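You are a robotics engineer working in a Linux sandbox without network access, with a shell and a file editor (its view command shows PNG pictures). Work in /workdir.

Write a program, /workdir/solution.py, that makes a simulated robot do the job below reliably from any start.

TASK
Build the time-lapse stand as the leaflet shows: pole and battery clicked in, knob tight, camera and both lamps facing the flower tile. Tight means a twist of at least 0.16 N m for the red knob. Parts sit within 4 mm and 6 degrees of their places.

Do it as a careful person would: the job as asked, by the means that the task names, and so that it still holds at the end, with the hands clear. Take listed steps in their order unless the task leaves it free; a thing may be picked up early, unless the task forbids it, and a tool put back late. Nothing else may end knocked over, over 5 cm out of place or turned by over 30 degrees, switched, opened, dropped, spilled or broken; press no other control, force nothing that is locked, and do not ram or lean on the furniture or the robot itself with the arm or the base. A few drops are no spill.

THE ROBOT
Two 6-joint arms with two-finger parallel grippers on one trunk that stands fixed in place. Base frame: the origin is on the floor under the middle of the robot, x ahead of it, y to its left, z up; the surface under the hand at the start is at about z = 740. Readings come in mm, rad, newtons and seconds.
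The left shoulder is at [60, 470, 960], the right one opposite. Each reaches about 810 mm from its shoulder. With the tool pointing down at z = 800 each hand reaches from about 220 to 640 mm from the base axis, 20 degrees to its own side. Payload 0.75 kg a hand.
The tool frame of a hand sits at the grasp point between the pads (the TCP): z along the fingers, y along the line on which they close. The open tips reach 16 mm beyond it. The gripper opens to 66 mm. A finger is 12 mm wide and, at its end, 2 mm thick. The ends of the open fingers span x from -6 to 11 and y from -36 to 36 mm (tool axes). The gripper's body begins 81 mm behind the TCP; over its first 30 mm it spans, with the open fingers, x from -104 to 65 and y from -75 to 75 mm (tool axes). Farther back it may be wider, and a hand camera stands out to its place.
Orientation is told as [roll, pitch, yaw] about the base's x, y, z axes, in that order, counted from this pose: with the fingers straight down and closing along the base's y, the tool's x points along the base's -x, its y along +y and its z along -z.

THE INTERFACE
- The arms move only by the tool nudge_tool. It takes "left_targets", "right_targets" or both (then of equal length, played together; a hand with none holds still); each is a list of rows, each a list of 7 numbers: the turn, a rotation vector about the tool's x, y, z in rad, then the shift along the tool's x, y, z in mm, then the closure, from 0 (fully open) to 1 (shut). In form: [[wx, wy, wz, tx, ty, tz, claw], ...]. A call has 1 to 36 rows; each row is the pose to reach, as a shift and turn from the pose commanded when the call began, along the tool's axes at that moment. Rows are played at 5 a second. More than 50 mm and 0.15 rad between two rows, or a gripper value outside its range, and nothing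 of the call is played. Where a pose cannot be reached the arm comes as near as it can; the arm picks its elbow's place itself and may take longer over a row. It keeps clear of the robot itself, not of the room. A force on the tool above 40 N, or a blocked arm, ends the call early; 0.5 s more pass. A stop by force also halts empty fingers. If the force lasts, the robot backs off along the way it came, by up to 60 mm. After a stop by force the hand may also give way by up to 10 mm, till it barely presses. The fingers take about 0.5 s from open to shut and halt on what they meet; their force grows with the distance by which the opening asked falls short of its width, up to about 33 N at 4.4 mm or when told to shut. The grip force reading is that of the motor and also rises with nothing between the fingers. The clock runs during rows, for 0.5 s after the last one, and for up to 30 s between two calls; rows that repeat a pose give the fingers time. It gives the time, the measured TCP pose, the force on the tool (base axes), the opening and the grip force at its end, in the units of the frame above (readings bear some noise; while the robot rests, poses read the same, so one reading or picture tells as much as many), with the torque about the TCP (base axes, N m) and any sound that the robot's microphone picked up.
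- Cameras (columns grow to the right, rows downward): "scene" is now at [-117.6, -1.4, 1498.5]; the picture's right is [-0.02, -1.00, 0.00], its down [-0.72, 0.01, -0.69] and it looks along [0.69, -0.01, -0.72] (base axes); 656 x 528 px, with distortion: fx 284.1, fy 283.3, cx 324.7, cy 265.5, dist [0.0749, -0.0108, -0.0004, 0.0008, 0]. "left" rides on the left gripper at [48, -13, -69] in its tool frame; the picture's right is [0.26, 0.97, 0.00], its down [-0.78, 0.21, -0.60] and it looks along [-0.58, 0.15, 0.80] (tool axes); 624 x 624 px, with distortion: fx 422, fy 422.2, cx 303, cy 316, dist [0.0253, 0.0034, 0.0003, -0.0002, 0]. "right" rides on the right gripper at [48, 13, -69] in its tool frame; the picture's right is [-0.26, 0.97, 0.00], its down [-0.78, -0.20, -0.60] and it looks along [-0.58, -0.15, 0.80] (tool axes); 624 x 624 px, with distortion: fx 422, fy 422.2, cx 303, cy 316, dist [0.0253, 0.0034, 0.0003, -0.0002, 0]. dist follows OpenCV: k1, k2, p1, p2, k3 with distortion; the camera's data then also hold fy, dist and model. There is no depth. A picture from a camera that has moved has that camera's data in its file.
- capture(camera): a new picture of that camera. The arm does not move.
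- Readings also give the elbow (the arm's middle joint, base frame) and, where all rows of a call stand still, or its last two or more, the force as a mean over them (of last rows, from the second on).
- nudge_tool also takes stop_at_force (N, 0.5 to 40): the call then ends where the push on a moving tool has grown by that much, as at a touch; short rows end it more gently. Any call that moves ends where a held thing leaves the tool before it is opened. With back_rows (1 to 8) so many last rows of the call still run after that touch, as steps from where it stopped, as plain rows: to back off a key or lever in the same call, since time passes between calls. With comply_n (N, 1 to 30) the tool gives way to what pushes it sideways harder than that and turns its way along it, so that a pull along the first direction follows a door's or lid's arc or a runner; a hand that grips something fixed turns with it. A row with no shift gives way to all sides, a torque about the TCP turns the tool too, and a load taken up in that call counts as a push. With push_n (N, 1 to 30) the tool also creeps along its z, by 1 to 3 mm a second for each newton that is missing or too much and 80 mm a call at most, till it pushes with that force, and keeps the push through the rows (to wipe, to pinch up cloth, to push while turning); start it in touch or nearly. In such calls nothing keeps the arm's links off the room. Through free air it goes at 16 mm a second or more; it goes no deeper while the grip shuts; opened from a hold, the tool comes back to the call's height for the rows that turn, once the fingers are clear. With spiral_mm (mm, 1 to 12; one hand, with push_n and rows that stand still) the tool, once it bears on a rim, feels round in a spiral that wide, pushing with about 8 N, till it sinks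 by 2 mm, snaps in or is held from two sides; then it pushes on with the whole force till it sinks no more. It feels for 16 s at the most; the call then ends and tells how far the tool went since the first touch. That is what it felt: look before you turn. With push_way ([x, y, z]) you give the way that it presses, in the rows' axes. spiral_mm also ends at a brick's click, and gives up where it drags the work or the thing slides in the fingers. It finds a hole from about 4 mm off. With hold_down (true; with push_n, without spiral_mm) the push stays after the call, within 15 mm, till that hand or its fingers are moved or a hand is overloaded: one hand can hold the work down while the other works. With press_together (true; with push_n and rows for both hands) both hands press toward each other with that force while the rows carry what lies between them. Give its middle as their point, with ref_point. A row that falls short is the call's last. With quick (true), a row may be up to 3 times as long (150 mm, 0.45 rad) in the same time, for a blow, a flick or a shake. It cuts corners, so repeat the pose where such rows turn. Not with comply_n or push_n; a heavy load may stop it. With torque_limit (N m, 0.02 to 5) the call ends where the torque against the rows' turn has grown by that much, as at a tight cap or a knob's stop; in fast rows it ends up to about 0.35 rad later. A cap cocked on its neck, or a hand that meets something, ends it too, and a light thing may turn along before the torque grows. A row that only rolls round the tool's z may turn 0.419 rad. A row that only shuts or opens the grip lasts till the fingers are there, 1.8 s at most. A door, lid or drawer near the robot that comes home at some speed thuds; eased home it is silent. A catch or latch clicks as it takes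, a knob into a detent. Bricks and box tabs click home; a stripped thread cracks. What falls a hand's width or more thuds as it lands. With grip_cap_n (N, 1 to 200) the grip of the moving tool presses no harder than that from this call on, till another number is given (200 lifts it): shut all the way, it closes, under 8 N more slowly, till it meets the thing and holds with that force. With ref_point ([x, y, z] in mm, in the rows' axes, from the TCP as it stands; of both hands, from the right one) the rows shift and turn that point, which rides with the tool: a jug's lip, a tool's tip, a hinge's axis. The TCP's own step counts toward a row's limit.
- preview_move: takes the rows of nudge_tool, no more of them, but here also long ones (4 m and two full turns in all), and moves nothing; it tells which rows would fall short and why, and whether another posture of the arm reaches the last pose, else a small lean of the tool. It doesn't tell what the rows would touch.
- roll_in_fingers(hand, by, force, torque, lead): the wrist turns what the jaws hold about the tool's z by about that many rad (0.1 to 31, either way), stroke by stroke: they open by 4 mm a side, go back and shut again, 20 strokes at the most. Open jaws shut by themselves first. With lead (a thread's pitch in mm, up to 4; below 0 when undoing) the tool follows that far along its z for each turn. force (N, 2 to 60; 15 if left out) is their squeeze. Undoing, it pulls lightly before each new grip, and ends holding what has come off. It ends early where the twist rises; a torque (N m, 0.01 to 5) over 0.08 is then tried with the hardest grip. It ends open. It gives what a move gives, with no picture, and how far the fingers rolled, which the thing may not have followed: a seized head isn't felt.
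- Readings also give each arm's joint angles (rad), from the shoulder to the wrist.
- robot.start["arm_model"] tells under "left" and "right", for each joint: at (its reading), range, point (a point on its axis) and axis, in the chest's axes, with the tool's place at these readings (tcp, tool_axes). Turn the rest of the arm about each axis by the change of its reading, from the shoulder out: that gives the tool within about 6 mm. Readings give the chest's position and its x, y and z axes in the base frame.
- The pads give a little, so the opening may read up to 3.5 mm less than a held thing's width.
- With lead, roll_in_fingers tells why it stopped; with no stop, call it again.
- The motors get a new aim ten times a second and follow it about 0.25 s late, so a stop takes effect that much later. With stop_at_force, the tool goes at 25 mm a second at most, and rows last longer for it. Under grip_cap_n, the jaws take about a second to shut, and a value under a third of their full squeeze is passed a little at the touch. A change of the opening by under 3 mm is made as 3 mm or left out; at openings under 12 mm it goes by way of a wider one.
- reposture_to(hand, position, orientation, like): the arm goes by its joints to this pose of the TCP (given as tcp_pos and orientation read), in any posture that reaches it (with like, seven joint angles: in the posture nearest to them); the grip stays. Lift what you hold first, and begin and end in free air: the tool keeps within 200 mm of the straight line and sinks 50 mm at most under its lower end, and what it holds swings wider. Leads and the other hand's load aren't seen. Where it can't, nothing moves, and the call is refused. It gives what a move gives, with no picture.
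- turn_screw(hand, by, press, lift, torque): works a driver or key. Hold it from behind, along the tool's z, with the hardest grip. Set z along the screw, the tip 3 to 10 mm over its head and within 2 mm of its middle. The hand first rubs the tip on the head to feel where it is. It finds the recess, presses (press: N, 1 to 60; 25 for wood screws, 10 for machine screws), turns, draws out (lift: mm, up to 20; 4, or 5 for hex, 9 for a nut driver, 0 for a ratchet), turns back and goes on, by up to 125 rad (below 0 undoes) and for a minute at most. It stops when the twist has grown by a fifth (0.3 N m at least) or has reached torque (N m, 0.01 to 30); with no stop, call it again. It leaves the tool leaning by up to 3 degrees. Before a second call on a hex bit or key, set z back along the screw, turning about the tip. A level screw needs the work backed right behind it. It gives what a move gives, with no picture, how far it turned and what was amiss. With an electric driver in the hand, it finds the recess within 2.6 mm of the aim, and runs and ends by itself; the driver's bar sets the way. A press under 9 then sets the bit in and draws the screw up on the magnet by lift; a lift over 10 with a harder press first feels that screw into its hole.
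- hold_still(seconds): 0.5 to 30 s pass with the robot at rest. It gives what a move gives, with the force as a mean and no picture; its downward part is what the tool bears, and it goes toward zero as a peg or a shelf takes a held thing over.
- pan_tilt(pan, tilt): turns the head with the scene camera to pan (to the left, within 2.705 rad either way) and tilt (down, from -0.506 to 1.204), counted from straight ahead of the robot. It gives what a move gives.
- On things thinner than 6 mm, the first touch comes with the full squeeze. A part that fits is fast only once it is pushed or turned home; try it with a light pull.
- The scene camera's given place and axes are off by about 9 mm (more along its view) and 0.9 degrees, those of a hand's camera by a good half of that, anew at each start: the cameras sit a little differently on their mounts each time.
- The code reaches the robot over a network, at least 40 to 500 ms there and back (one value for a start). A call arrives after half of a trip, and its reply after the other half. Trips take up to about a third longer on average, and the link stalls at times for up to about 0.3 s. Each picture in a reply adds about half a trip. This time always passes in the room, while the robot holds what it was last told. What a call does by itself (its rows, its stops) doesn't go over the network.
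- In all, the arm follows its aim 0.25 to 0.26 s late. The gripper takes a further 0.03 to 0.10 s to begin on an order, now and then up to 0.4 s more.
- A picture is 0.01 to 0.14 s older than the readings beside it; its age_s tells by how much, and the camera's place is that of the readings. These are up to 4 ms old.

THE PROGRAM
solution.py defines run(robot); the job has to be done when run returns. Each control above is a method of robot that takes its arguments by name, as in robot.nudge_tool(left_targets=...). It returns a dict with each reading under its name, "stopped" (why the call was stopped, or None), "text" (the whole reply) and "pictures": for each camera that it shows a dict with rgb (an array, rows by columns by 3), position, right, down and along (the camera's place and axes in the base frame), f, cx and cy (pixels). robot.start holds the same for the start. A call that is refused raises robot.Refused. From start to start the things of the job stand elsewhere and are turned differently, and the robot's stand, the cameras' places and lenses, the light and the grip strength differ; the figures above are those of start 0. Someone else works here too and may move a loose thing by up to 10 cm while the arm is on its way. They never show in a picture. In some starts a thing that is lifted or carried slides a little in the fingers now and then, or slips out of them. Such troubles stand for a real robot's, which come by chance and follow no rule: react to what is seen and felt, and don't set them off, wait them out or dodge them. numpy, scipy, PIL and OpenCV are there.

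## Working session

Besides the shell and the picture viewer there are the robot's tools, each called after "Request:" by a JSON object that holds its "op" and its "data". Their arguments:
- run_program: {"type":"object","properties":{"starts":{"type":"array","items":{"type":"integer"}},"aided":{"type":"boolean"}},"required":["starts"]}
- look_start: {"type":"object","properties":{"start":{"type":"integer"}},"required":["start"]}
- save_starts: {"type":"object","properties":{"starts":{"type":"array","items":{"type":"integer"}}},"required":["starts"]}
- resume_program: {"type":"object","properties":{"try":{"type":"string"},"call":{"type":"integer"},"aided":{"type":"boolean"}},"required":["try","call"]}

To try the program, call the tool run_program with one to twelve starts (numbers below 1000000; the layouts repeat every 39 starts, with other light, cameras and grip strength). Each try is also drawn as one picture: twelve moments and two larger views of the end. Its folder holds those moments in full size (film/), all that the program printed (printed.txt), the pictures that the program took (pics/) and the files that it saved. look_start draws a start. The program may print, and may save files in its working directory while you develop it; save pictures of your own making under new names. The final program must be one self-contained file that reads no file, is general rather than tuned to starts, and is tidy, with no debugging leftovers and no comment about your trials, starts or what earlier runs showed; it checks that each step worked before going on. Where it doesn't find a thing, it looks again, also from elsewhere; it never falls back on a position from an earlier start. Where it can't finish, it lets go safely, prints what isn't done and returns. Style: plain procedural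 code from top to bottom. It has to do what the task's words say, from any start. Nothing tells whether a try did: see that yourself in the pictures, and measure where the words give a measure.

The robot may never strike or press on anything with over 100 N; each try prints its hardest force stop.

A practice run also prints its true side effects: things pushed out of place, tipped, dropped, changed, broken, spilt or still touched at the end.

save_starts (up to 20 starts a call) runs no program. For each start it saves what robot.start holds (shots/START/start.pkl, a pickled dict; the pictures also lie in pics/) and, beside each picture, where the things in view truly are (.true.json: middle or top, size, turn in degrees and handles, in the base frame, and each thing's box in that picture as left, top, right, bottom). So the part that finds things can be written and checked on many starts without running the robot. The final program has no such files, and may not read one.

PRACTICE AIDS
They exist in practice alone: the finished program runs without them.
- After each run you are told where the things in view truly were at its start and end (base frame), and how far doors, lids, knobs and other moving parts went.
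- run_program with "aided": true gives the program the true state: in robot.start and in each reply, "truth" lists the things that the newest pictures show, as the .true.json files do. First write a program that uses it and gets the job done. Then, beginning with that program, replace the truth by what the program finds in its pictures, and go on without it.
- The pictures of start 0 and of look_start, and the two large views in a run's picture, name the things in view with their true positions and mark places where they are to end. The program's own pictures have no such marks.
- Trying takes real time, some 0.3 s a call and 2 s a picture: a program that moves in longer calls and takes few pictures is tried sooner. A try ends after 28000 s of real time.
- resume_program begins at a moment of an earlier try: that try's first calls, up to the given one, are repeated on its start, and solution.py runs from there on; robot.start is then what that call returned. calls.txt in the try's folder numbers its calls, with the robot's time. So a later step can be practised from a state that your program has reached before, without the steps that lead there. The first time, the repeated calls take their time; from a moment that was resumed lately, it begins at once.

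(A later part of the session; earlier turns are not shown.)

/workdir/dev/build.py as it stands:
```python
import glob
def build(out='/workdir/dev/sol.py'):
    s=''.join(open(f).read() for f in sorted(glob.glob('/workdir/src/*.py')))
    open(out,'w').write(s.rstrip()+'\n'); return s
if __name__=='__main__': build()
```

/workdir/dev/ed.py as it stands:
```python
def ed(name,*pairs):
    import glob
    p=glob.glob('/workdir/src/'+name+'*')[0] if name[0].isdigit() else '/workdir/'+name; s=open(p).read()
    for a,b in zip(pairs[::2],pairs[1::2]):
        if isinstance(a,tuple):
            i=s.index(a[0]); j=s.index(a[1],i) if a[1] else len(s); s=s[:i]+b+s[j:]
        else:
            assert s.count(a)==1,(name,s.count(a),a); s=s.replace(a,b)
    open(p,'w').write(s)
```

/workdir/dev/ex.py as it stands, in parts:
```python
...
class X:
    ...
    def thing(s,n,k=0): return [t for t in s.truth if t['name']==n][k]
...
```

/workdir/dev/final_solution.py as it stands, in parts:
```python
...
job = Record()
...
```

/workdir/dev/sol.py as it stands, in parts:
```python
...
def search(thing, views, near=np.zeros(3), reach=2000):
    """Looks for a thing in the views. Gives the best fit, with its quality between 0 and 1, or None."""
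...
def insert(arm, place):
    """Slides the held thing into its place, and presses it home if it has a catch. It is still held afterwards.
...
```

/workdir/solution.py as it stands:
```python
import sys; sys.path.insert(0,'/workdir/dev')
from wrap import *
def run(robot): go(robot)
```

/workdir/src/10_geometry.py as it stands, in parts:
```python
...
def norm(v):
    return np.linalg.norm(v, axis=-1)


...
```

```bash
cd /workdir && python - <<'E'
import glob,re,numpy as np,collections
D=collections.defaultdict(list)
for f in sorted(glob.glob('/workdir/runs/06[0-6]_*/log.txt')+glob.glob('/workdir/runs/05[89]_*/log.txt')):
    for l in open(f):
        m=re.search(r'\] sits (\w+) ([\d.]+) (\d+) \[([^\]]*)\]',l)
        if m: D[m.group(1)].append([float(x) for x in m.group(4).split()])
np.set_printoptions(precision=1,suppress=True,linewidth=160)
for k,v in D.items():
    v=np.array(v); print(k,len(v),'z pct',np.percentile(v[:,5],[0,5,50,95,100]),'across',np.percentile(np.hypot(v[:,3],v[:,4]),[50,90,97,100]),'rot',np.percentile(np.linalg.norm(v[:,:2 if k=='weight' else 3],axis=1),[50,90,97,100]))
E
grep -h "NOT SEEN AT THE END" runs/0{58,59,60,61,66}_*/log.txt
```

```text
battery 3 z pct [0.6 1.2 6.3 6.4 6.4] across [2.1 2.7 2.8 2.8] rot [2.2 3.2 3.4 3.5]
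tile 76 z pct [-2.5 -1.8 -1.1  0.2  1.4] across [0.9 1.4 1.5 1.8] rot [0.2 0.8 1.4 4.8]
lamp 179 z pct [-5.8 -2.8 -0.8  0.6  1.2] across [0.7 1.7 2.  4.5] rot [0.5 1.3 1.8 2.8]
boom 44 z pct [-2.  -1.8 -0.2  0.3  0.8] across [1.  1.4 2.  2.4] rot [2.4 2.7 2.9 3. ]
knob 37 z pct [-0.5 -0.1  2.4  4.7  5.3] across [0.7 1.4 2.4 2.8] rot [1.4 2.6 4.2 4.5]
camera 78 z pct [-1.8 -0.1  0.9  2.1  3.2] across [0.5 1.1 1.3 4.2] rot [0.5 1.1 1.2 1.4]
weight 93 z pct [-0.8  0.2  2.   3.7  4.2] across [0.8 1.5 3.3 3.6] rot [0.1 1.2 1.8 3.1]
```

```bash
cd /workdir && grep -h -o "heard: [a-z ,]*" runs/0{58,59,60,61,66}_*/log.txt | sort | uniq -c; python - <<'E'
import sys; sys.path.insert(0,'dev')
from ed import ed
ed('80',"""    across, angle = (4.5, 0.09) if thing.name == 'boom' else (2.5, 0.055)
""","""    across, height, angle = {'boom': (4.5, 3.3, 0.09), 'weight': (4.5, 5.5, 0.07)}.get(thing.name, (2.5, 3.3, 0.055))
""","abs(miss[5]) < 3.3 and turned","abs(miss[5]) < height and turned")
ed('30',"""    if job.catch is not None and re.search(r'^heard.*(snap|click)', reading['text'], re.MULTILINE):
        job.catch.clicked = True
""","""    sounds = ' '.join(re.findall(r'^heard.*', reading['text'], re.MULTILINE))
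    if job.catch is not None and ('snap' in sounds or 'click' in sounds):
        job.catch.clicked = True
    if 'thud' in sounds:
        print('Something was heard to fall.')
""")
E
python dev/final.py /workdir/solution.py; sed -n '/^def route/,/^def travel/p' solution.py; rm -rf /tmp/src_067; cp -r src /tmp/src_067
```

```text
      1 heard: pop
     74 heard: snap
      3 heard: thud
      1 heard: thud 
2404 lines -> /workdir/solution.py
def route(arm, goal):
    """A short way through joint readings to the goal that keeps clear of everything."""
    ends = np.array([arm.q, goal])
    end_points, end_room = tool_pose(arm, ends)[:, :3, 3], free_at(arm, ends)
    weights = np.array([450, 450, 350, 130, 180, 110])
    known = {}

    def spare(a, b):
        key = tuple(np.r_[a, b])
        if key not in known:
            q = np.linspace(a, b, int(norm((b - a) * weights) / 14) + 2)
            from_ends = norm(tool_pose(arm, q)[:, None, :3, 3] - end_points)
            known[key] = (free_at(arm, q) - np.minimum((end_room + 0.25 * from_ends).min(1), 28)).min()
        return known[key]

    high = np.r_[(arm.q[0] + goal[0]) / 2, arm.rest[1:5], goal[5]]
    best, most = None, -12
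    for exits in (straight_out, swerving_out):
        if most > -2:
            break
        ways = [a + via + b[::-1] for a, b in product(exits(arm, arm.q), exits(arm, goal))
                for via in ([], [high], [arm.rest])]
        for way in sorted(ways, key=lambda w: norm(np.diff(w, axis=0) * weights).sum()):
            least = 0
            for a, b in zip(way, way[1:]):
                if least > most:
                    least = min(least, spare(a, b))
            if least > most:
                best, most = way, least
            if most > -2:
                break
    if best is None:
        raise Trouble('no free way for the %s arm' % arm.name)
    return best[1:]


def travel(arm, goal):
```

```bash
cd /workdir && grep -B6 -A6 "heard: pop" runs/0{58,59,60,61,66}_*/log.txt | cut -c1-220
```

```text
runs/058_start69/log.txt-[512] settle [-0.2  0.  -0.4  1.5  0.  -0.1] [ 1.9 -2.7  2.9]
runs/058_start69/log.txt-[513] closed left 35.3 32.8 [-0.2  0.  -0.4  1.5  0.  -0.1]
runs/058_start69/log.txt-[515] grip knob 0.83 68 [-0.  15.1  0.  -2.2 -0.1  2.1]
runs/058_start69/log.txt-[516] travel left [9.0, 22.0, 7.0, 9.0, 8.0, 7.0] [1.0, 0.48285564357553135, -1.0, -1.0, 1.0, -1.0] [  3.3   5.6 -13.1]
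runs/058_start69/log.txt-[517] grip knob 0.74 68 [ 0.  -2.4 -0.1 -0.4 -0.   4.4]
runs/058_start69/log.txt-[517] holder boom None
runs/058_start69/log.txt:[518]     nudge_tool {} | heard: pop
runs/058_start69/log.txt-[518] travel left [-1.0, 15.0, -13.0, -5.0, 8.0, 5.0] [-1.0, -1.0, -1.0, 1.0, 1.0, -1.0] [-1.1 -2.1 -4.2]
runs/058_start69/log.txt-[519] holder boom None
runs/058_start69/log.txt-[521] travel right [-3.0, -5.0, 7.0, 1.0, -3.0, -1.0] [1.0, 1.0, -1.0, 1.0, -1.0, 1.0] [ 0.7 -1.2  0.4]
runs/058_start69/log.txt-[523] travel right [-3.0, 14.0, -20.0, -2.0, 2.0, 5.0] [-1.0, 1.0, -1.0, 1.0, 1.0, 1.0] [ 3.3 -0.2 -2.5]
runs/058_start69/log.txt-[525] travel right [1.0, 3.0, 10.0, 6.0, -6.0, -2.0] [1.0, -1.0, 1.0, -1.0, -1.0, 1.0] [-0.8  1.2 -3.6]
runs/058_start69/log.txt-[527] travel right [9.0, -7.0, 25.0, 2.0, -12.0, 12.0] [1.0, 1.0, 1.0, -1.0, -1.0, 1.0] [-5.4 -1.2 -4.4]
```

Request:
{"op": "run_program", "data": {"starts": [2001,2004,2007,2010,2013,2016,2019,2022,2025,2028]}}

```text
start 2001: the program ran to its end; ended at 1461 s after 680 calls; force stops 0; side effects: none; picture: runs/067_start2001/film.png
truly, at the start (base frame, mm): stand base middle [526.0, -55.0, 763.0], turned -20.0 degrees; flower tile middle [395.0, -404.0, 754.0], turned -68.0 degrees; camera boom middle [438.0, -261.0, 765.0], turned -85.0 degrees; counterweight middle [393.0, 274.0, 756.0], turned 92.0 degrees; little camera middle [543.0, -419.0, 761.0], turned 114.0 degrees; little lamp middle [527.0, 122.0, 755.0], turned 82.0 degrees; little lamp middle [552.0, 188.0, 752.0], turned 90.0 degrees; orange battery middle [448.0, 245.0, 764.0], turned -90.0 degrees; square pole middle [528.0, 245.0, 833.0], turned -90.0 degrees; red knob middle [356.0, 179.0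, 758.0], turned -58.0 degrees; boom and camera board middle [440.0, -313.0, 748.0], turned -85.0 degrees
truly, at the end (base frame, mm): stand base middle [390.0, -9.0, 763.0], turned -3.0 degrees; flower tile middle [389.0, -48.0, 768.0], turned 177.0 degrees; camera boom middle [392.0, 24.0, 919.0], turned -2.0 degrees; counterweight middle [395.0, 108.0, 921.0], turned 173.0 degrees; little camera middle [390.0, -49.0, 912.0], turned 178.0 degrees; little lamp middle [484.0, -54.0, 814.0], turned -93.0 degrees; little lamp middle [293.0, -44.0, 814.0], turned 88.0 degrees; orange battery middle [471.0, 52.0, 778.0], turned -2.0 degrees; square pole middle [393.0, 56.0, 847.0], turned -93.0 degrees; red knob middle [393.0, 56.0, 937.0], turned 43.0 degrees; boom and camera board middle [440.0, -313.0, 748.0], turned -85.0 degrees
The stand is built.

start 2004: the program ran to its end; ended at 1485 s after 859 calls; force stops 0; side effects: none; picture: runs/067_start2004/film.png
truly, at the start (base frame, mm): stand base middle [523.0, -55.0, 763.0], turned -90.0 degrees; flower tile middle [404.0, -402.0, 754.0], turned -110.0 degrees; camera boom middle [486.0, -291.0, 765.0], turned -84.0 degrees; counterweight middle [456.0, 258.0, 756.0], turned -98.0 degrees; little camera middle [628.0, -343.0, 761.0], turned 17.0 degrees; little lamp middle [569.0, 113.0, 800.0], turned 50.0 degrees; little lamp middle [515.0, 153.0, 800.0], turned -98.0 degrees; orange battery middle [530.0, 247.0, 764.0], turned -98.0 degrees; square pole middle [609.0, 236.0, 833.0], turned -98.0 degrees; red knob middle [420.0, 182.0, 758.0], turned 92.0 degrees; boom and camera board middle [489.0, -343.0, 748.0], turned -84.0 degrees
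truly, at the end (base frame, mm): stand base middle [430.0, -102.0, 763.0], turned -95.0 degrees; flower tile middle [391.0, -98.0, 768.0], turned 85.0 degrees; camera boom middle [463.0, -105.0, 919.0], turned -95.0 degrees; counterweight middle [547.0, -113.0, 920.0], turned -106.0 degrees; little camera middle [391.0, -100.0, 912.0], turned 85.0 degrees; little lamp middle [399.0, -4.0, 814.0], turned -5.0 degrees; little lamp middle [382.0, -193.0, 814.0], turned 175.0 degrees; orange battery middle [487.0, -186.0, 778.0], turned -96.0 degrees; red knob middle [495.0, -108.0, 937.0], turned 82.0 degrees; boom and camera board middle [489.0, -343.0, 748.0], turned -84.0 degrees
The stand is built.

start 2007: the program ran to its end; ended at 1184 s after 595 calls; force stops 0; side effects: none; picture: runs/067_start2007/film.png
truly, at the start (base frame, mm): stand base middle [457.0, 56.0, 763.0], turned -94.0 degrees; flower tile middle [299.0, -311.0, 754.0], turned 162.0 degrees; camera boom middle [363.0, -169.0, 765.0], turned 91.0 degrees; counterweight middle [308.0, 210.0, 756.0], turned -121.0 degrees; little camera middle [522.0, -295.0, 765.0], turned 116.0 degrees; little lamp middle [442.0, 267.0, 755.0], turned 156.0 degrees; little lamp middle [299.0, 393.0, 752.0], turned 45.0 degrees; orange battery middle [375.0, 323.0, 759.0], turned -78.0 degrees; square pole middle [478.0, 345.0, 833.0], turned -90.0 degrees; red knob middle [322.0, 292.0, 758.0], turned 97.0 degrees; pole and lamp board middle [408.0, 300.0, 750.0], turned -90.0 degrees; boom and camera board middle [410.0, -252.0, 748.0], turned -88.0 degrees; camera stand leaflet middle [729.0, -67.0, 873.0], turned -89.0 degrees
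truly, at the end (base frame, mm): stand base middle [329.0, 47.0, 763.0], turned -78.0 degrees; flower tile middle [290.0, 39.0, 768.0], turned 12.0 degrees; camera boom middle [361.0, 54.0, 919.0], turned -77.0 degrees; counterweight middle [443.0, 73.0, 920.0], turned 22.0 degrees; little camera middle [290.0, 39.0, 913.0], turned -77.0 degrees; little lamp middle [269.0, 132.0, 814.0], turned 12.0 degrees; little lamp middle [310.0, -55.0, 814.0], turned -168.0 degrees; orange battery middle [409.0, -15.0, 778.0], turned 102.0 degrees; square pole middle [392.0, 61.0, 847.0], turned -78.0 degrees; red knob middle [392.0, 61.0, 937.0], turned -137.0 degrees; pole and lamp board middle [402.0, 301.0, 750.0], turned -88.0 degrees; boom and camera board middle [410.0, -252.0, 748.0], turned -88.0 degrees
The stand is built.

start 2010: the program ran to its end; ended at 1068 s after 613 calls; force stops 0; side effects: none; picture: runs/067_start2010/film.png
truly, at the start (base frame, mm): stand base middle [423.0, 45.0, 763.0], turned -90.0 degrees; flower tile middle [289.0, -241.0, 754.0], turned 95.0 degrees; camera boom middle [406.0, -169.0, 765.0], turned -93.0 degrees; counterweight middle [328.0, 391.0, 756.0], turned -3.0 degrees; little camera middle [581.0, -113.0, 758.0], turned 147.0 degrees; little lamp middle [476.0, 297.0, 755.0], turned 75.0 degrees; little lamp middle [388.0, 207.0, 752.0], turned -109.0 degrees; orange battery middle [418.0, 348.0, 759.0], turned -75.0 degrees; square pole middle [480.0, 349.0, 833.0], turned -93.0 degrees; red knob middle [300.0, 218.0, 758.0], turned -109.0 degrees; boom and camera board middle [401.0, -220.0, 748.0], turned -93.0 degrees; pole and lamp board middle [408.0, 307.0, 750.0], turned -93.0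 degrees; camera stand leaflet middle [742.0, 27.0, 873.0], turned -92.0 degrees
truly, at the end (base frame, mm): stand base middle [315.0, 42.0, 763.0], turned -99.0 degrees; flower tile middle [275.0, 50.0, 768.0], turned -99.0 degrees; camera boom middle [347.0, 37.0, 919.0], turned -99.0 degrees; counterweight middle [430.0, 23.0, 921.0], turned 172.0 degrees; little camera middle [276.0, 48.0, 912.0], turned 81.0 degrees; little lamp middle [292.0, 143.0, 814.0], turned -9.0 degrees; little lamp middle [260.0, -45.0, 814.0], turned 171.0 degrees; orange battery middle [366.0, -45.0, 778.0], turned 81.0 degrees; square pole middle [379.0, 32.0, 847.0], turned -99.0 degrees; red knob middle [379.0, 32.0, 937.0], turned -100.0 degrees; pole and lamp board middle [407.0, 308.0, 750.0], turned -93.0 degrees; boom and camera board middle [401.0, -220.0, 748.0], turned -93.0 degrees
The stand is built.

start 2013: the program ran to its end; ended at 1298 s after 600 calls; force stops 0; side effects: none; picture: runs/067_start2013/film.png
truly, at the start (base frame, mm): stand base middle [430.0, -19.0, 763.0], turned -92.0 degrees; flower tile middle [305.0, -335.0, 754.0], turned 98.0 degrees; camera boom middle [394.0, -229.0, 765.0], turned -91.0 degrees; counterweight middle [322.0, 321.0, 756.0], turned -98.0 degrees; little camera middle [562.0, -222.0, 758.0], turned -110.0 degrees; little lamp middle [443.0, 258.0, 755.0], turned 80.0 degrees; little lamp middle [385.0, 182.0, 755.0], turned 87.0 degrees; orange battery middle [396.0, 311.0, 764.0], turned -98.0 degrees; square pole middle [475.0, 301.0, 833.0], turned -98.0 degrees; red knob middle [346.0, 251.0, 758.0], turned -7.0 degrees; boom and camera board middle [390.0, -281.0, 748.0], turned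 -91.0 degrees; pole and lamp board middle [400.0, 265.0, 750.0], turned -98.0 degrees
truly, at the end (base frame, mm): stand base middle [324.0, -20.0, 763.0], turned -102.0 degrees; flower tile middle [285.0, -11.0, 768.0], turned -12.0 degrees; camera boom middle [357.0, -26.0, 919.0], turned -101.0 degrees; counterweight middle [440.0, -42.0, 920.0], turned 55.0 degrees; little camera middle [285.0, -12.0, 913.0], turned -101.0 degrees; little lamp middle [304.0, 82.0, 814.0], turned -11.0 degrees; little lamp middle [266.0, -105.0, 814.0], turned 168.0 degrees; orange battery middle [373.0, -109.0, 779.0], turned -101.0 degrees; square pole middle [388.0, -33.0, 847.0], turned -101.0 degrees; red knob middle [388.0, -33.0, 937.0], turned 79.0 degrees; boom and camera board middle [390.0, -280.0, 748.0], turned -91.0 degrees; pole and lamp board middle [399.0, 266.0, 750.0], turned -98.0 degrees
The stand is built.

start 2016: the program ran to its end; ended at 1378 s after 779 calls; force stops 0; side effects: none; picture: runs/067_start2016/film.png
truly, at the start (base frame, mm): stand base middle [473.0, -55.0, 763.0], turned -90.0 degrees; flower tile middle [328.0, -408.0, 753.0], turned -37.0 degrees; camera boom middle [379.0, -242.0, 765.0], turned 99.0 degrees; counterweight middle [382.0, 235.0, 756.0], turned -93.0 degrees; little camera middle [536.0, -409.0, 765.0], turned 71.0 degrees; little lamp middle [547.0, 113.0, 761.0], turned 87.0 degrees; little lamp middle [442.0, 166.0, 755.0], turned 116.0 degrees; orange battery middle [401.0, 283.0, 759.0], turned -178.0 degrees; square pole middle [537.0, 228.0, 833.0], turned -93.0 degrees; red knob middle [379.0, 183.0, 758.0], turned -3.0 degrees; boom and camera board middle [458.0, -315.0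, 748.0], turned -90.0 degrees; pole and lamp board middle [465.0, 186.0, 750.0], turned -93.0 degrees; camera stand leaflet middle [769.0, -156.0, 873.0], turned -93.0 degrees
truly, at the end (base frame, mm): stand base middle [356.0, -54.0, 763.0], turned -84.0 degrees; flower tile middle [316.0, -59.0, 768.0], turned -174.0 degrees; camera boom middle [389.0, -50.0, 919.0], turned -84.0 degrees; counterweight middle [472.0, -42.0, 921.0], turned -62.0 degrees; little camera middle [316.0, -58.0, 912.0], turned -84.0 degrees; little lamp middle [306.0, 37.0, 814.0], turned 6.0 degrees; little lamp middle [327.0, -153.0, 814.0], turned -174.0 degrees; orange battery middle [429.0, -125.0, 778.0], turned 96.0 degrees; square pole middle [421.0, -47.0, 847.0], turned -84.0 degrees; red knob middle [421.0, -47.0, 937.0], turned 96.0 degrees; boom and camera board middle [458.0, -315.0, 748.0], turned -90.0 degrees
The stand is built.

start 2019: the program ran to its end; ended at 1381 s after 681 calls; force stops 0; side effects: none; picture: runs/067_start2019/film.png
truly, at the start (base frame, mm): stand base middle [458.0, 95.0, 763.0], turned -90.0 degrees; flower tile middle [292.0, -202.0, 754.0], turned -23.0 degrees; camera boom middle [427.0, -84.0, 765.0], turned 92.0 degrees; counterweight middle [335.0, 404.0, 756.0], turned 179.0 degrees; little camera middle [617.0, -181.0, 758.0], turned 22.0 degrees; little lamp middle [500.0, 345.0, 800.0], turned -90.0 degrees; little lamp middle [420.0, 344.0, 800.0], turned -90.0 degrees; orange battery middle [440.0, 417.0, 759.0], turned -169.0 degrees; square pole middle [501.0, 440.0, 833.0], turned -90.0 degrees; red knob middle [362.0, 340.0, 758.0], turned -77.0 degrees; boom and camera board middle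 [408.0, -165.0, 748.0], turned -90.0 degrees; pole and lamp board middle [431.0, 394.0, 750.0], turned -90.0 degrees; camera stand leaflet middle [703.0, 178.0, 873.0], turned -84.0 degrees
truly, at the end (base frame, mm): stand base middle [300.0, 75.0, 763.0], turned -87.0 degrees; flower tile middle [260.0, 74.0, 768.0], turned -177.0 degrees; camera boom middle [332.0, 76.0, 919.0], turned -87.0 degrees; counterweight middle [416.0, 80.0, 920.0], turned 10.0 degrees; little camera middle [260.0, 73.0, 913.0], turned 93.0 degrees; little lamp middle [264.0, -22.0, 814.0], turned -178.0 degrees; little lamp middle [255.0, 168.0, 814.0], turned 3.0 degrees; orange battery middle [368.0, 0.0, 779.0], turned 92.0 degrees; square pole middle [364.0, 78.0, 847.0], turned -87.0 degrees; red knob middle [364.0, 78.0, 937.0], turned 152.0 degrees; pole and lamp board middle [429.0, 395.0, 750.0], turned -90.0 degrees; boom and camera board middle [408.0, -165.0, 748.0], turned -90.0 degrees
A step failed and is made good: the right arm was stopped: stopped in row 6 (right hand): the held thing left the tool; the commanded pose is now the measured one.
The stand is built.

start 2022: the program ran to its end; ended at 1239 s after 648 calls; force stops 0; side effects: none; picture: runs/067_start2022/film.png
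truly, at the start (base frame, mm): stand base middle [459.0, -60.0, 763.0], turned 94.0 degrees; flower tile middle [289.0, -413.0, 754.0], turned 165.0 degrees; camera boom middle [393.0, -285.0, 765.0], turned 70.0 degrees; counterweight middle [527.0, 130.0, 756.0], turned -16.0 degrees; little camera middle [669.0, -344.0, 758.0], turned -25.0 degrees; little lamp middle [414.0, 230.0, 755.0], turned -29.0 degrees; little lamp middle [362.0, 114.0, 755.0], turned 63.0 degrees; orange battery middle [495.0, 289.0, 759.0], turned 11.0 degrees; square pole middle [489.0, 245.0, 833.0], turned -91.0 degrees; red knob middle [312.0, 268.0, 758.0], turned -44.0 degrees; boom and camera board middle [384.0, -340.0, 748.0], turned -102.0 degrees; pole and lamp board middle [418.0, 201.0, 750.0], turned -91.0 degrees; camera stand leaflet middle [726.0, 52.0, 873.0], turned -83.0 degrees
truly, at the end (base frame, mm): stand base middle [458.0, -59.0, 763.0], turned 94.0 degrees; flower tile middle [498.0, -57.0, 768.0], turned 4.0 degrees; camera boom middle [425.0, -61.0, 919.0], turned 95.0 degrees; counterweight middle [342.0, -69.0, 921.0], turned 11.0 degrees; little camera middle [498.0, -55.0, 912.0], turned 95.0 degrees; little lamp middle [492.0, 38.0, 814.0], turned 4.0 degrees; little lamp middle [504.0, -152.0, 814.0], turned -176.0 degrees; orange battery middle [388.0, 14.0, 778.0], turned 93.0 degrees; square pole middle [393.0, -64.0, 847.0], turned -86.0 degrees; red knob middle [393.0, -64.0, 937.0], turned -101.0 degrees; boom and camera board middle [384.0, -340.0, 748.0], turned -102.0 degrees; pole and lamp board middle [416.0, 202.0, 750.0], turned -91.0 degrees
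A step failed and is made good: the right arm was stopped on its way: stopped in row 9 (right hand): the held thing left the tool; the commanded pose is now the measured one.
The stand is built.

start 2025: the program ran to its end; ended at 1354 s after 711 calls; force stops 0; side effects: none; picture: runs/067_start2025/film.png
truly, at the start (base frame, mm): stand base middle [483.0, -37.0, 763.0], turned -175.0 degrees; flower tile middle [301.0, -373.0, 753.0], turned -10.0 degrees; camera boom middle [388.0, -227.0, 765.0], turned -98.0 degrees; counterweight middle [314.0, 323.0, 756.0], turned -23.0 degrees; little camera middle [578.0, -354.0, 758.0], turned 118.0 degrees; little lamp middle [463.0, 246.0, 755.0], turned -60.0 degrees; little lamp middle [340.0, 181.0, 754.0], turned -15.0 degrees; orange battery middle [301.0, 263.0, 759.0], turned 169.0 degrees; square pole middle [474.0, 295.0, 833.0], turned -86.0 degrees; red knob middle [517.0, 134.0, 757.0], turned 16.0 degrees; pole and lamp board middle [407.0, 245.0, 750.0], turned -86.0 degrees; boom and camera board middle [377.0, -278.0, 748.0], turned -98.0 degrees; camera stand leaflet middle [749.0, 67.0, 873.0], turned -85.0 degrees
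truly, at the end (base frame, mm): stand base middle [365.0, -1.0, 763.0], turned -176.0 degrees; flower tile middle [363.0, 38.0, 768.0], turned -85.0 degrees; camera boom middle [368.0, -34.0, 919.0], turned -175.0 degrees; counterweight middle [375.0, -118.0, 921.0], turned 166.0 degrees; little camera middle [361.0, 39.0, 912.0], turned -175.0 degrees; little lamp middle [457.0, 46.0, 814.0], turned -86.0 degrees; little lamp middle [267.0, 31.0, 814.0], turned 95.0 degrees; orange battery middle [293.0, -72.0, 778.0], turned 5.0 degrees; square pole middle [370.0, -66.0, 847.0], turned -85.0 degrees; red knob middle [370.0, -66.0, 937.0], turned 51.0 degrees; boom and camera board middle [377.0, -278.0, 748.0], turned -98.0 degrees; pole and lamp board middle [407.0, 245.0, 750.0], turned -86.0 degrees
A step failed and is made good: the right hand is blocked.
The stand is built.

start 2028: the program ran to its end; ended at 1348 s after 731 calls; force stops 0; side effects: none; picture: runs/067_start2028/film.png
truly, at the start (base frame, mm): stand base middle [415.0, -11.0, 763.0], turned -89.0 degrees; flower tile middle [305.0, -213.0, 754.0], turned -109.0 degrees; camera boom middle [479.0, -193.0, 765.0], turned -86.0 degrees; counterweight middle [320.0, 266.0, 756.0], turned 87.0 degrees; little camera middle [682.0, -245.0, 758.0], turned 0.0 degrees; little lamp middle [439.0, 257.0, 764.0], turned 67.0 degrees; little lamp middle [440.0, 167.0, 755.0], turned 89.0 degrees; orange battery middle [389.0, 260.0, 759.0], turned -155.0 degrees; square pole middle [489.0, 299.0, 833.0], turned -95.0 degrees; red knob middle [344.0, 175.0, 758.0], turned 26.0 degrees; boom and camera board middle [408.0, -265.0, 748.0], turned -90.0 degrees; pole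 and lamp board middle [416.0, 259.0, 750.0], turned -94.0 degrees
truly, at the end (base frame, mm): stand base middle [295.0, -14.0, 763.0], turned -86.0 degrees; flower tile middle [254.0, -18.0, 768.0], turned 4.0 degrees; camera boom middle [327.0, -12.0, 919.0], turned -86.0 degrees; counterweight middle [411.0, -5.0, 921.0], turned -85.0 degrees; little camera middle [255.0, -16.0, 912.0], turned -86.0 degrees; little lamp middle [247.0, 78.0, 814.0], turned 4.0 degrees; little lamp middle [262.0, -112.0, 814.0], turned -175.0 degrees; orange battery middle [365.0, -87.0, 778.0], turned -86.0 degrees; square pole middle [359.0, -9.0, 847.0], turned -86.0 degrees; red knob middle [359.0, -9.0, 937.0], turned 154.0 degrees; boom and camera board middle [408.0, -265.0, 748.0], turned -90.0 degrees; pole and lamp board middle [415.0, 260.0, 750.0], turned -94.0 degrees
A step failed and is made good: the boom is not where it was.
The stand is built.
```

View /tmp/ends.png

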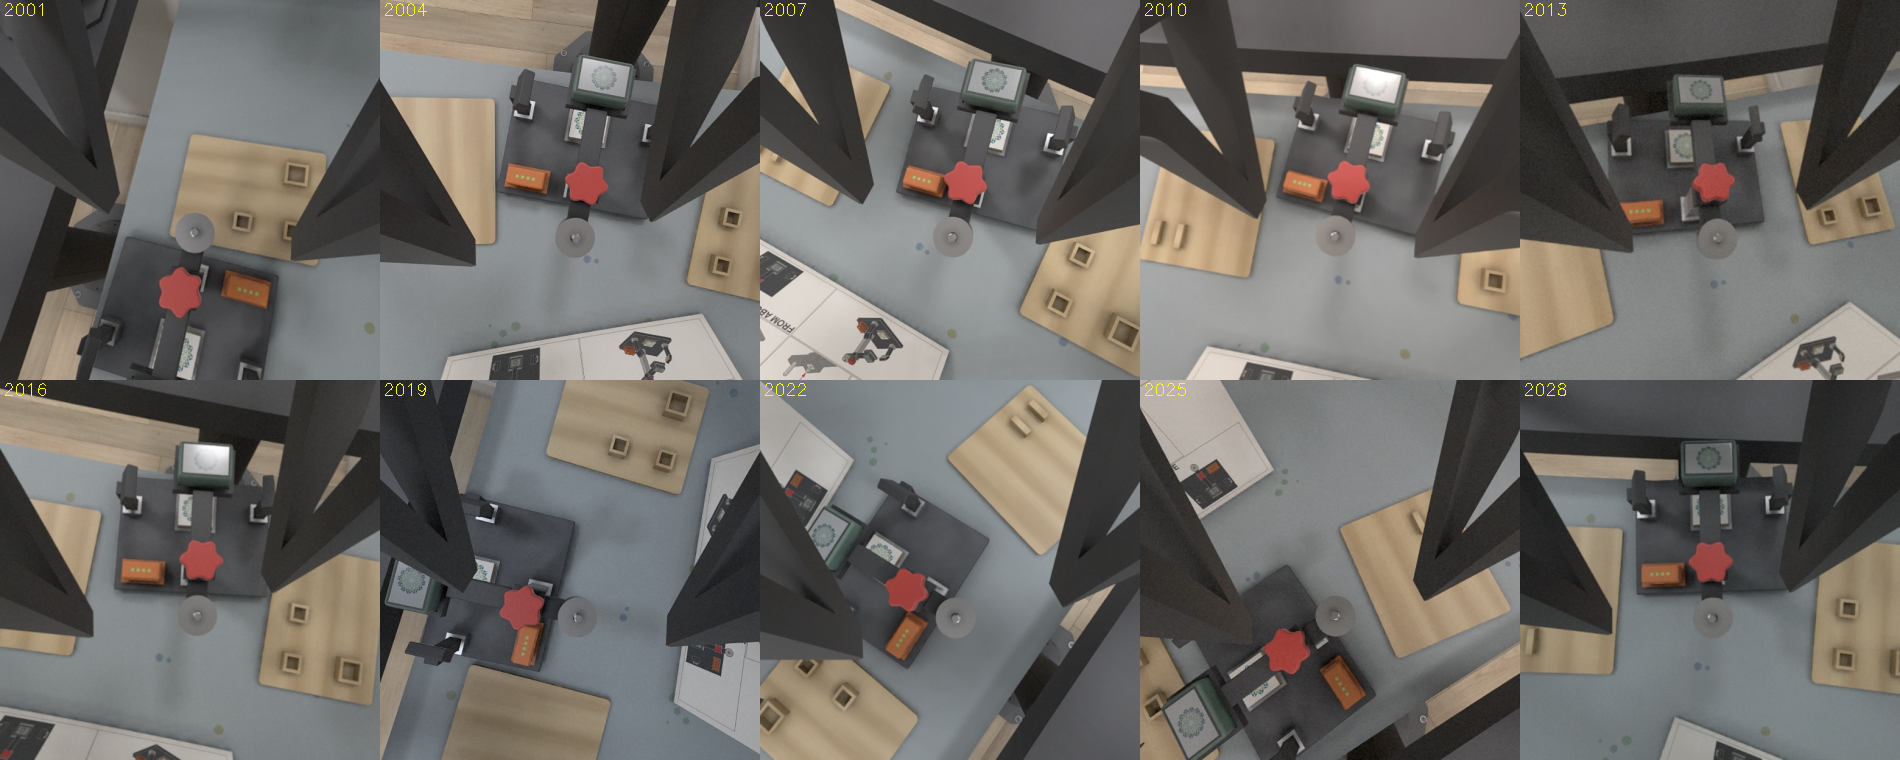

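View /workdir/runs/067_start2004/film.png

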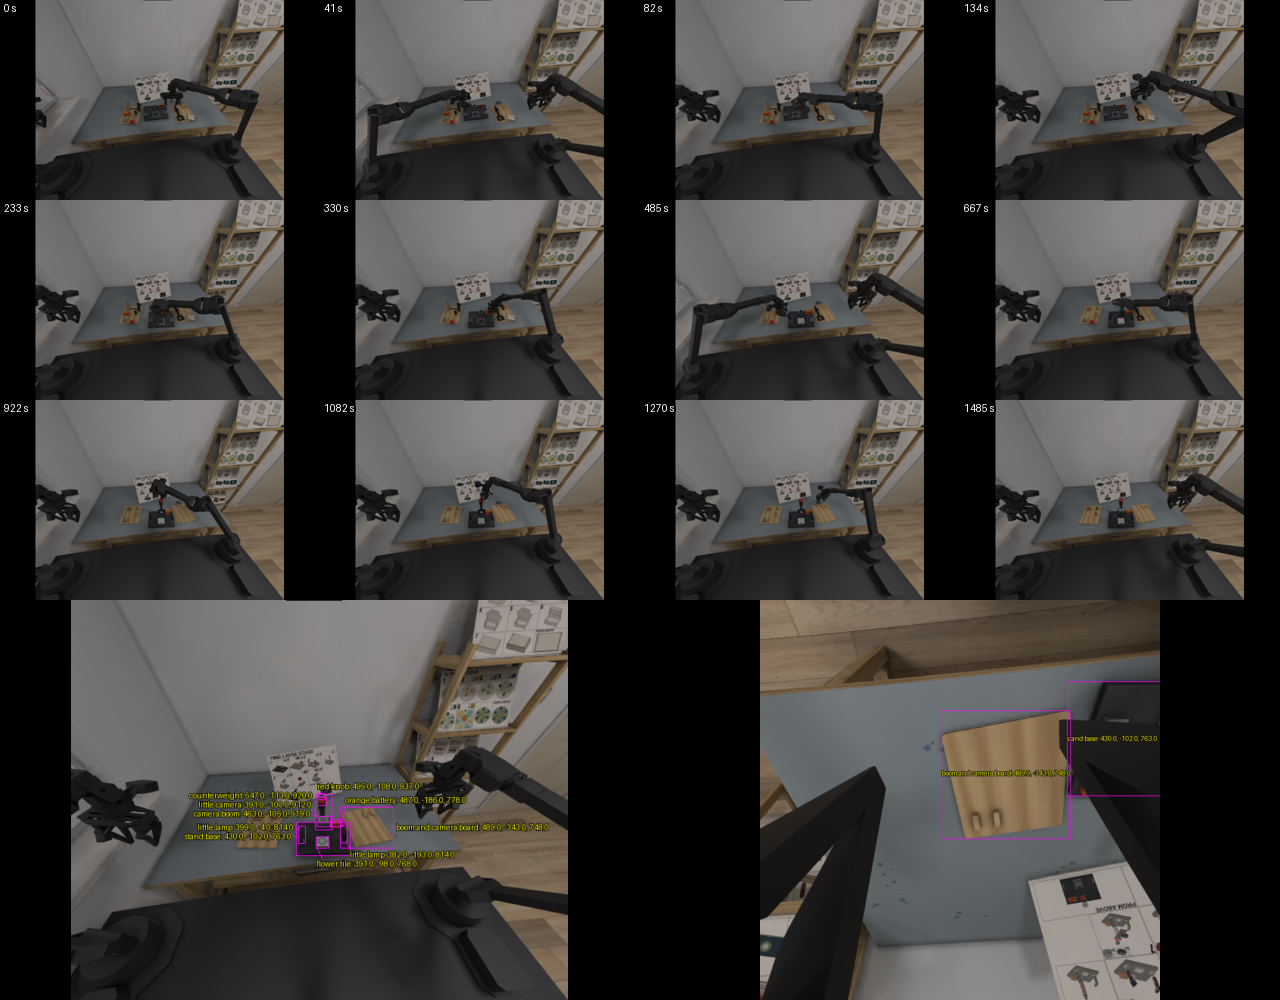

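```bash
cd /workdir && ls -l solution.py && python -m py_compile solution.py && echo compiles && wc -l solution.py && python dev/final.py /tmp/check_final.py >/dev/null 2>&1; cmp solution.py /tmp/check_final.py && echo "same as build from src"; diff -rq src /tmp/src_067 | grep -v pycache; grep -nE "open\(|truth|pickle|imwrite|np\.load|np\.save" solution.py | head; ls -d tries/* runs/* 2>/dev/null | tail -12
```

```text
-rw-r--r-- 1 agent agent 112414 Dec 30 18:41 solution.py
compiles
2404 solution.py
same as build from src
runs/066_start1024
runs/066_start1033
runs/067_start2001
runs/067_start2004
runs/067_start2007
runs/067_start2010
runs/067_start2013
runs/067_start2016
runs/067_start2019
runs/067_start2022
runs/067_start2025
runs/067_start2028
```

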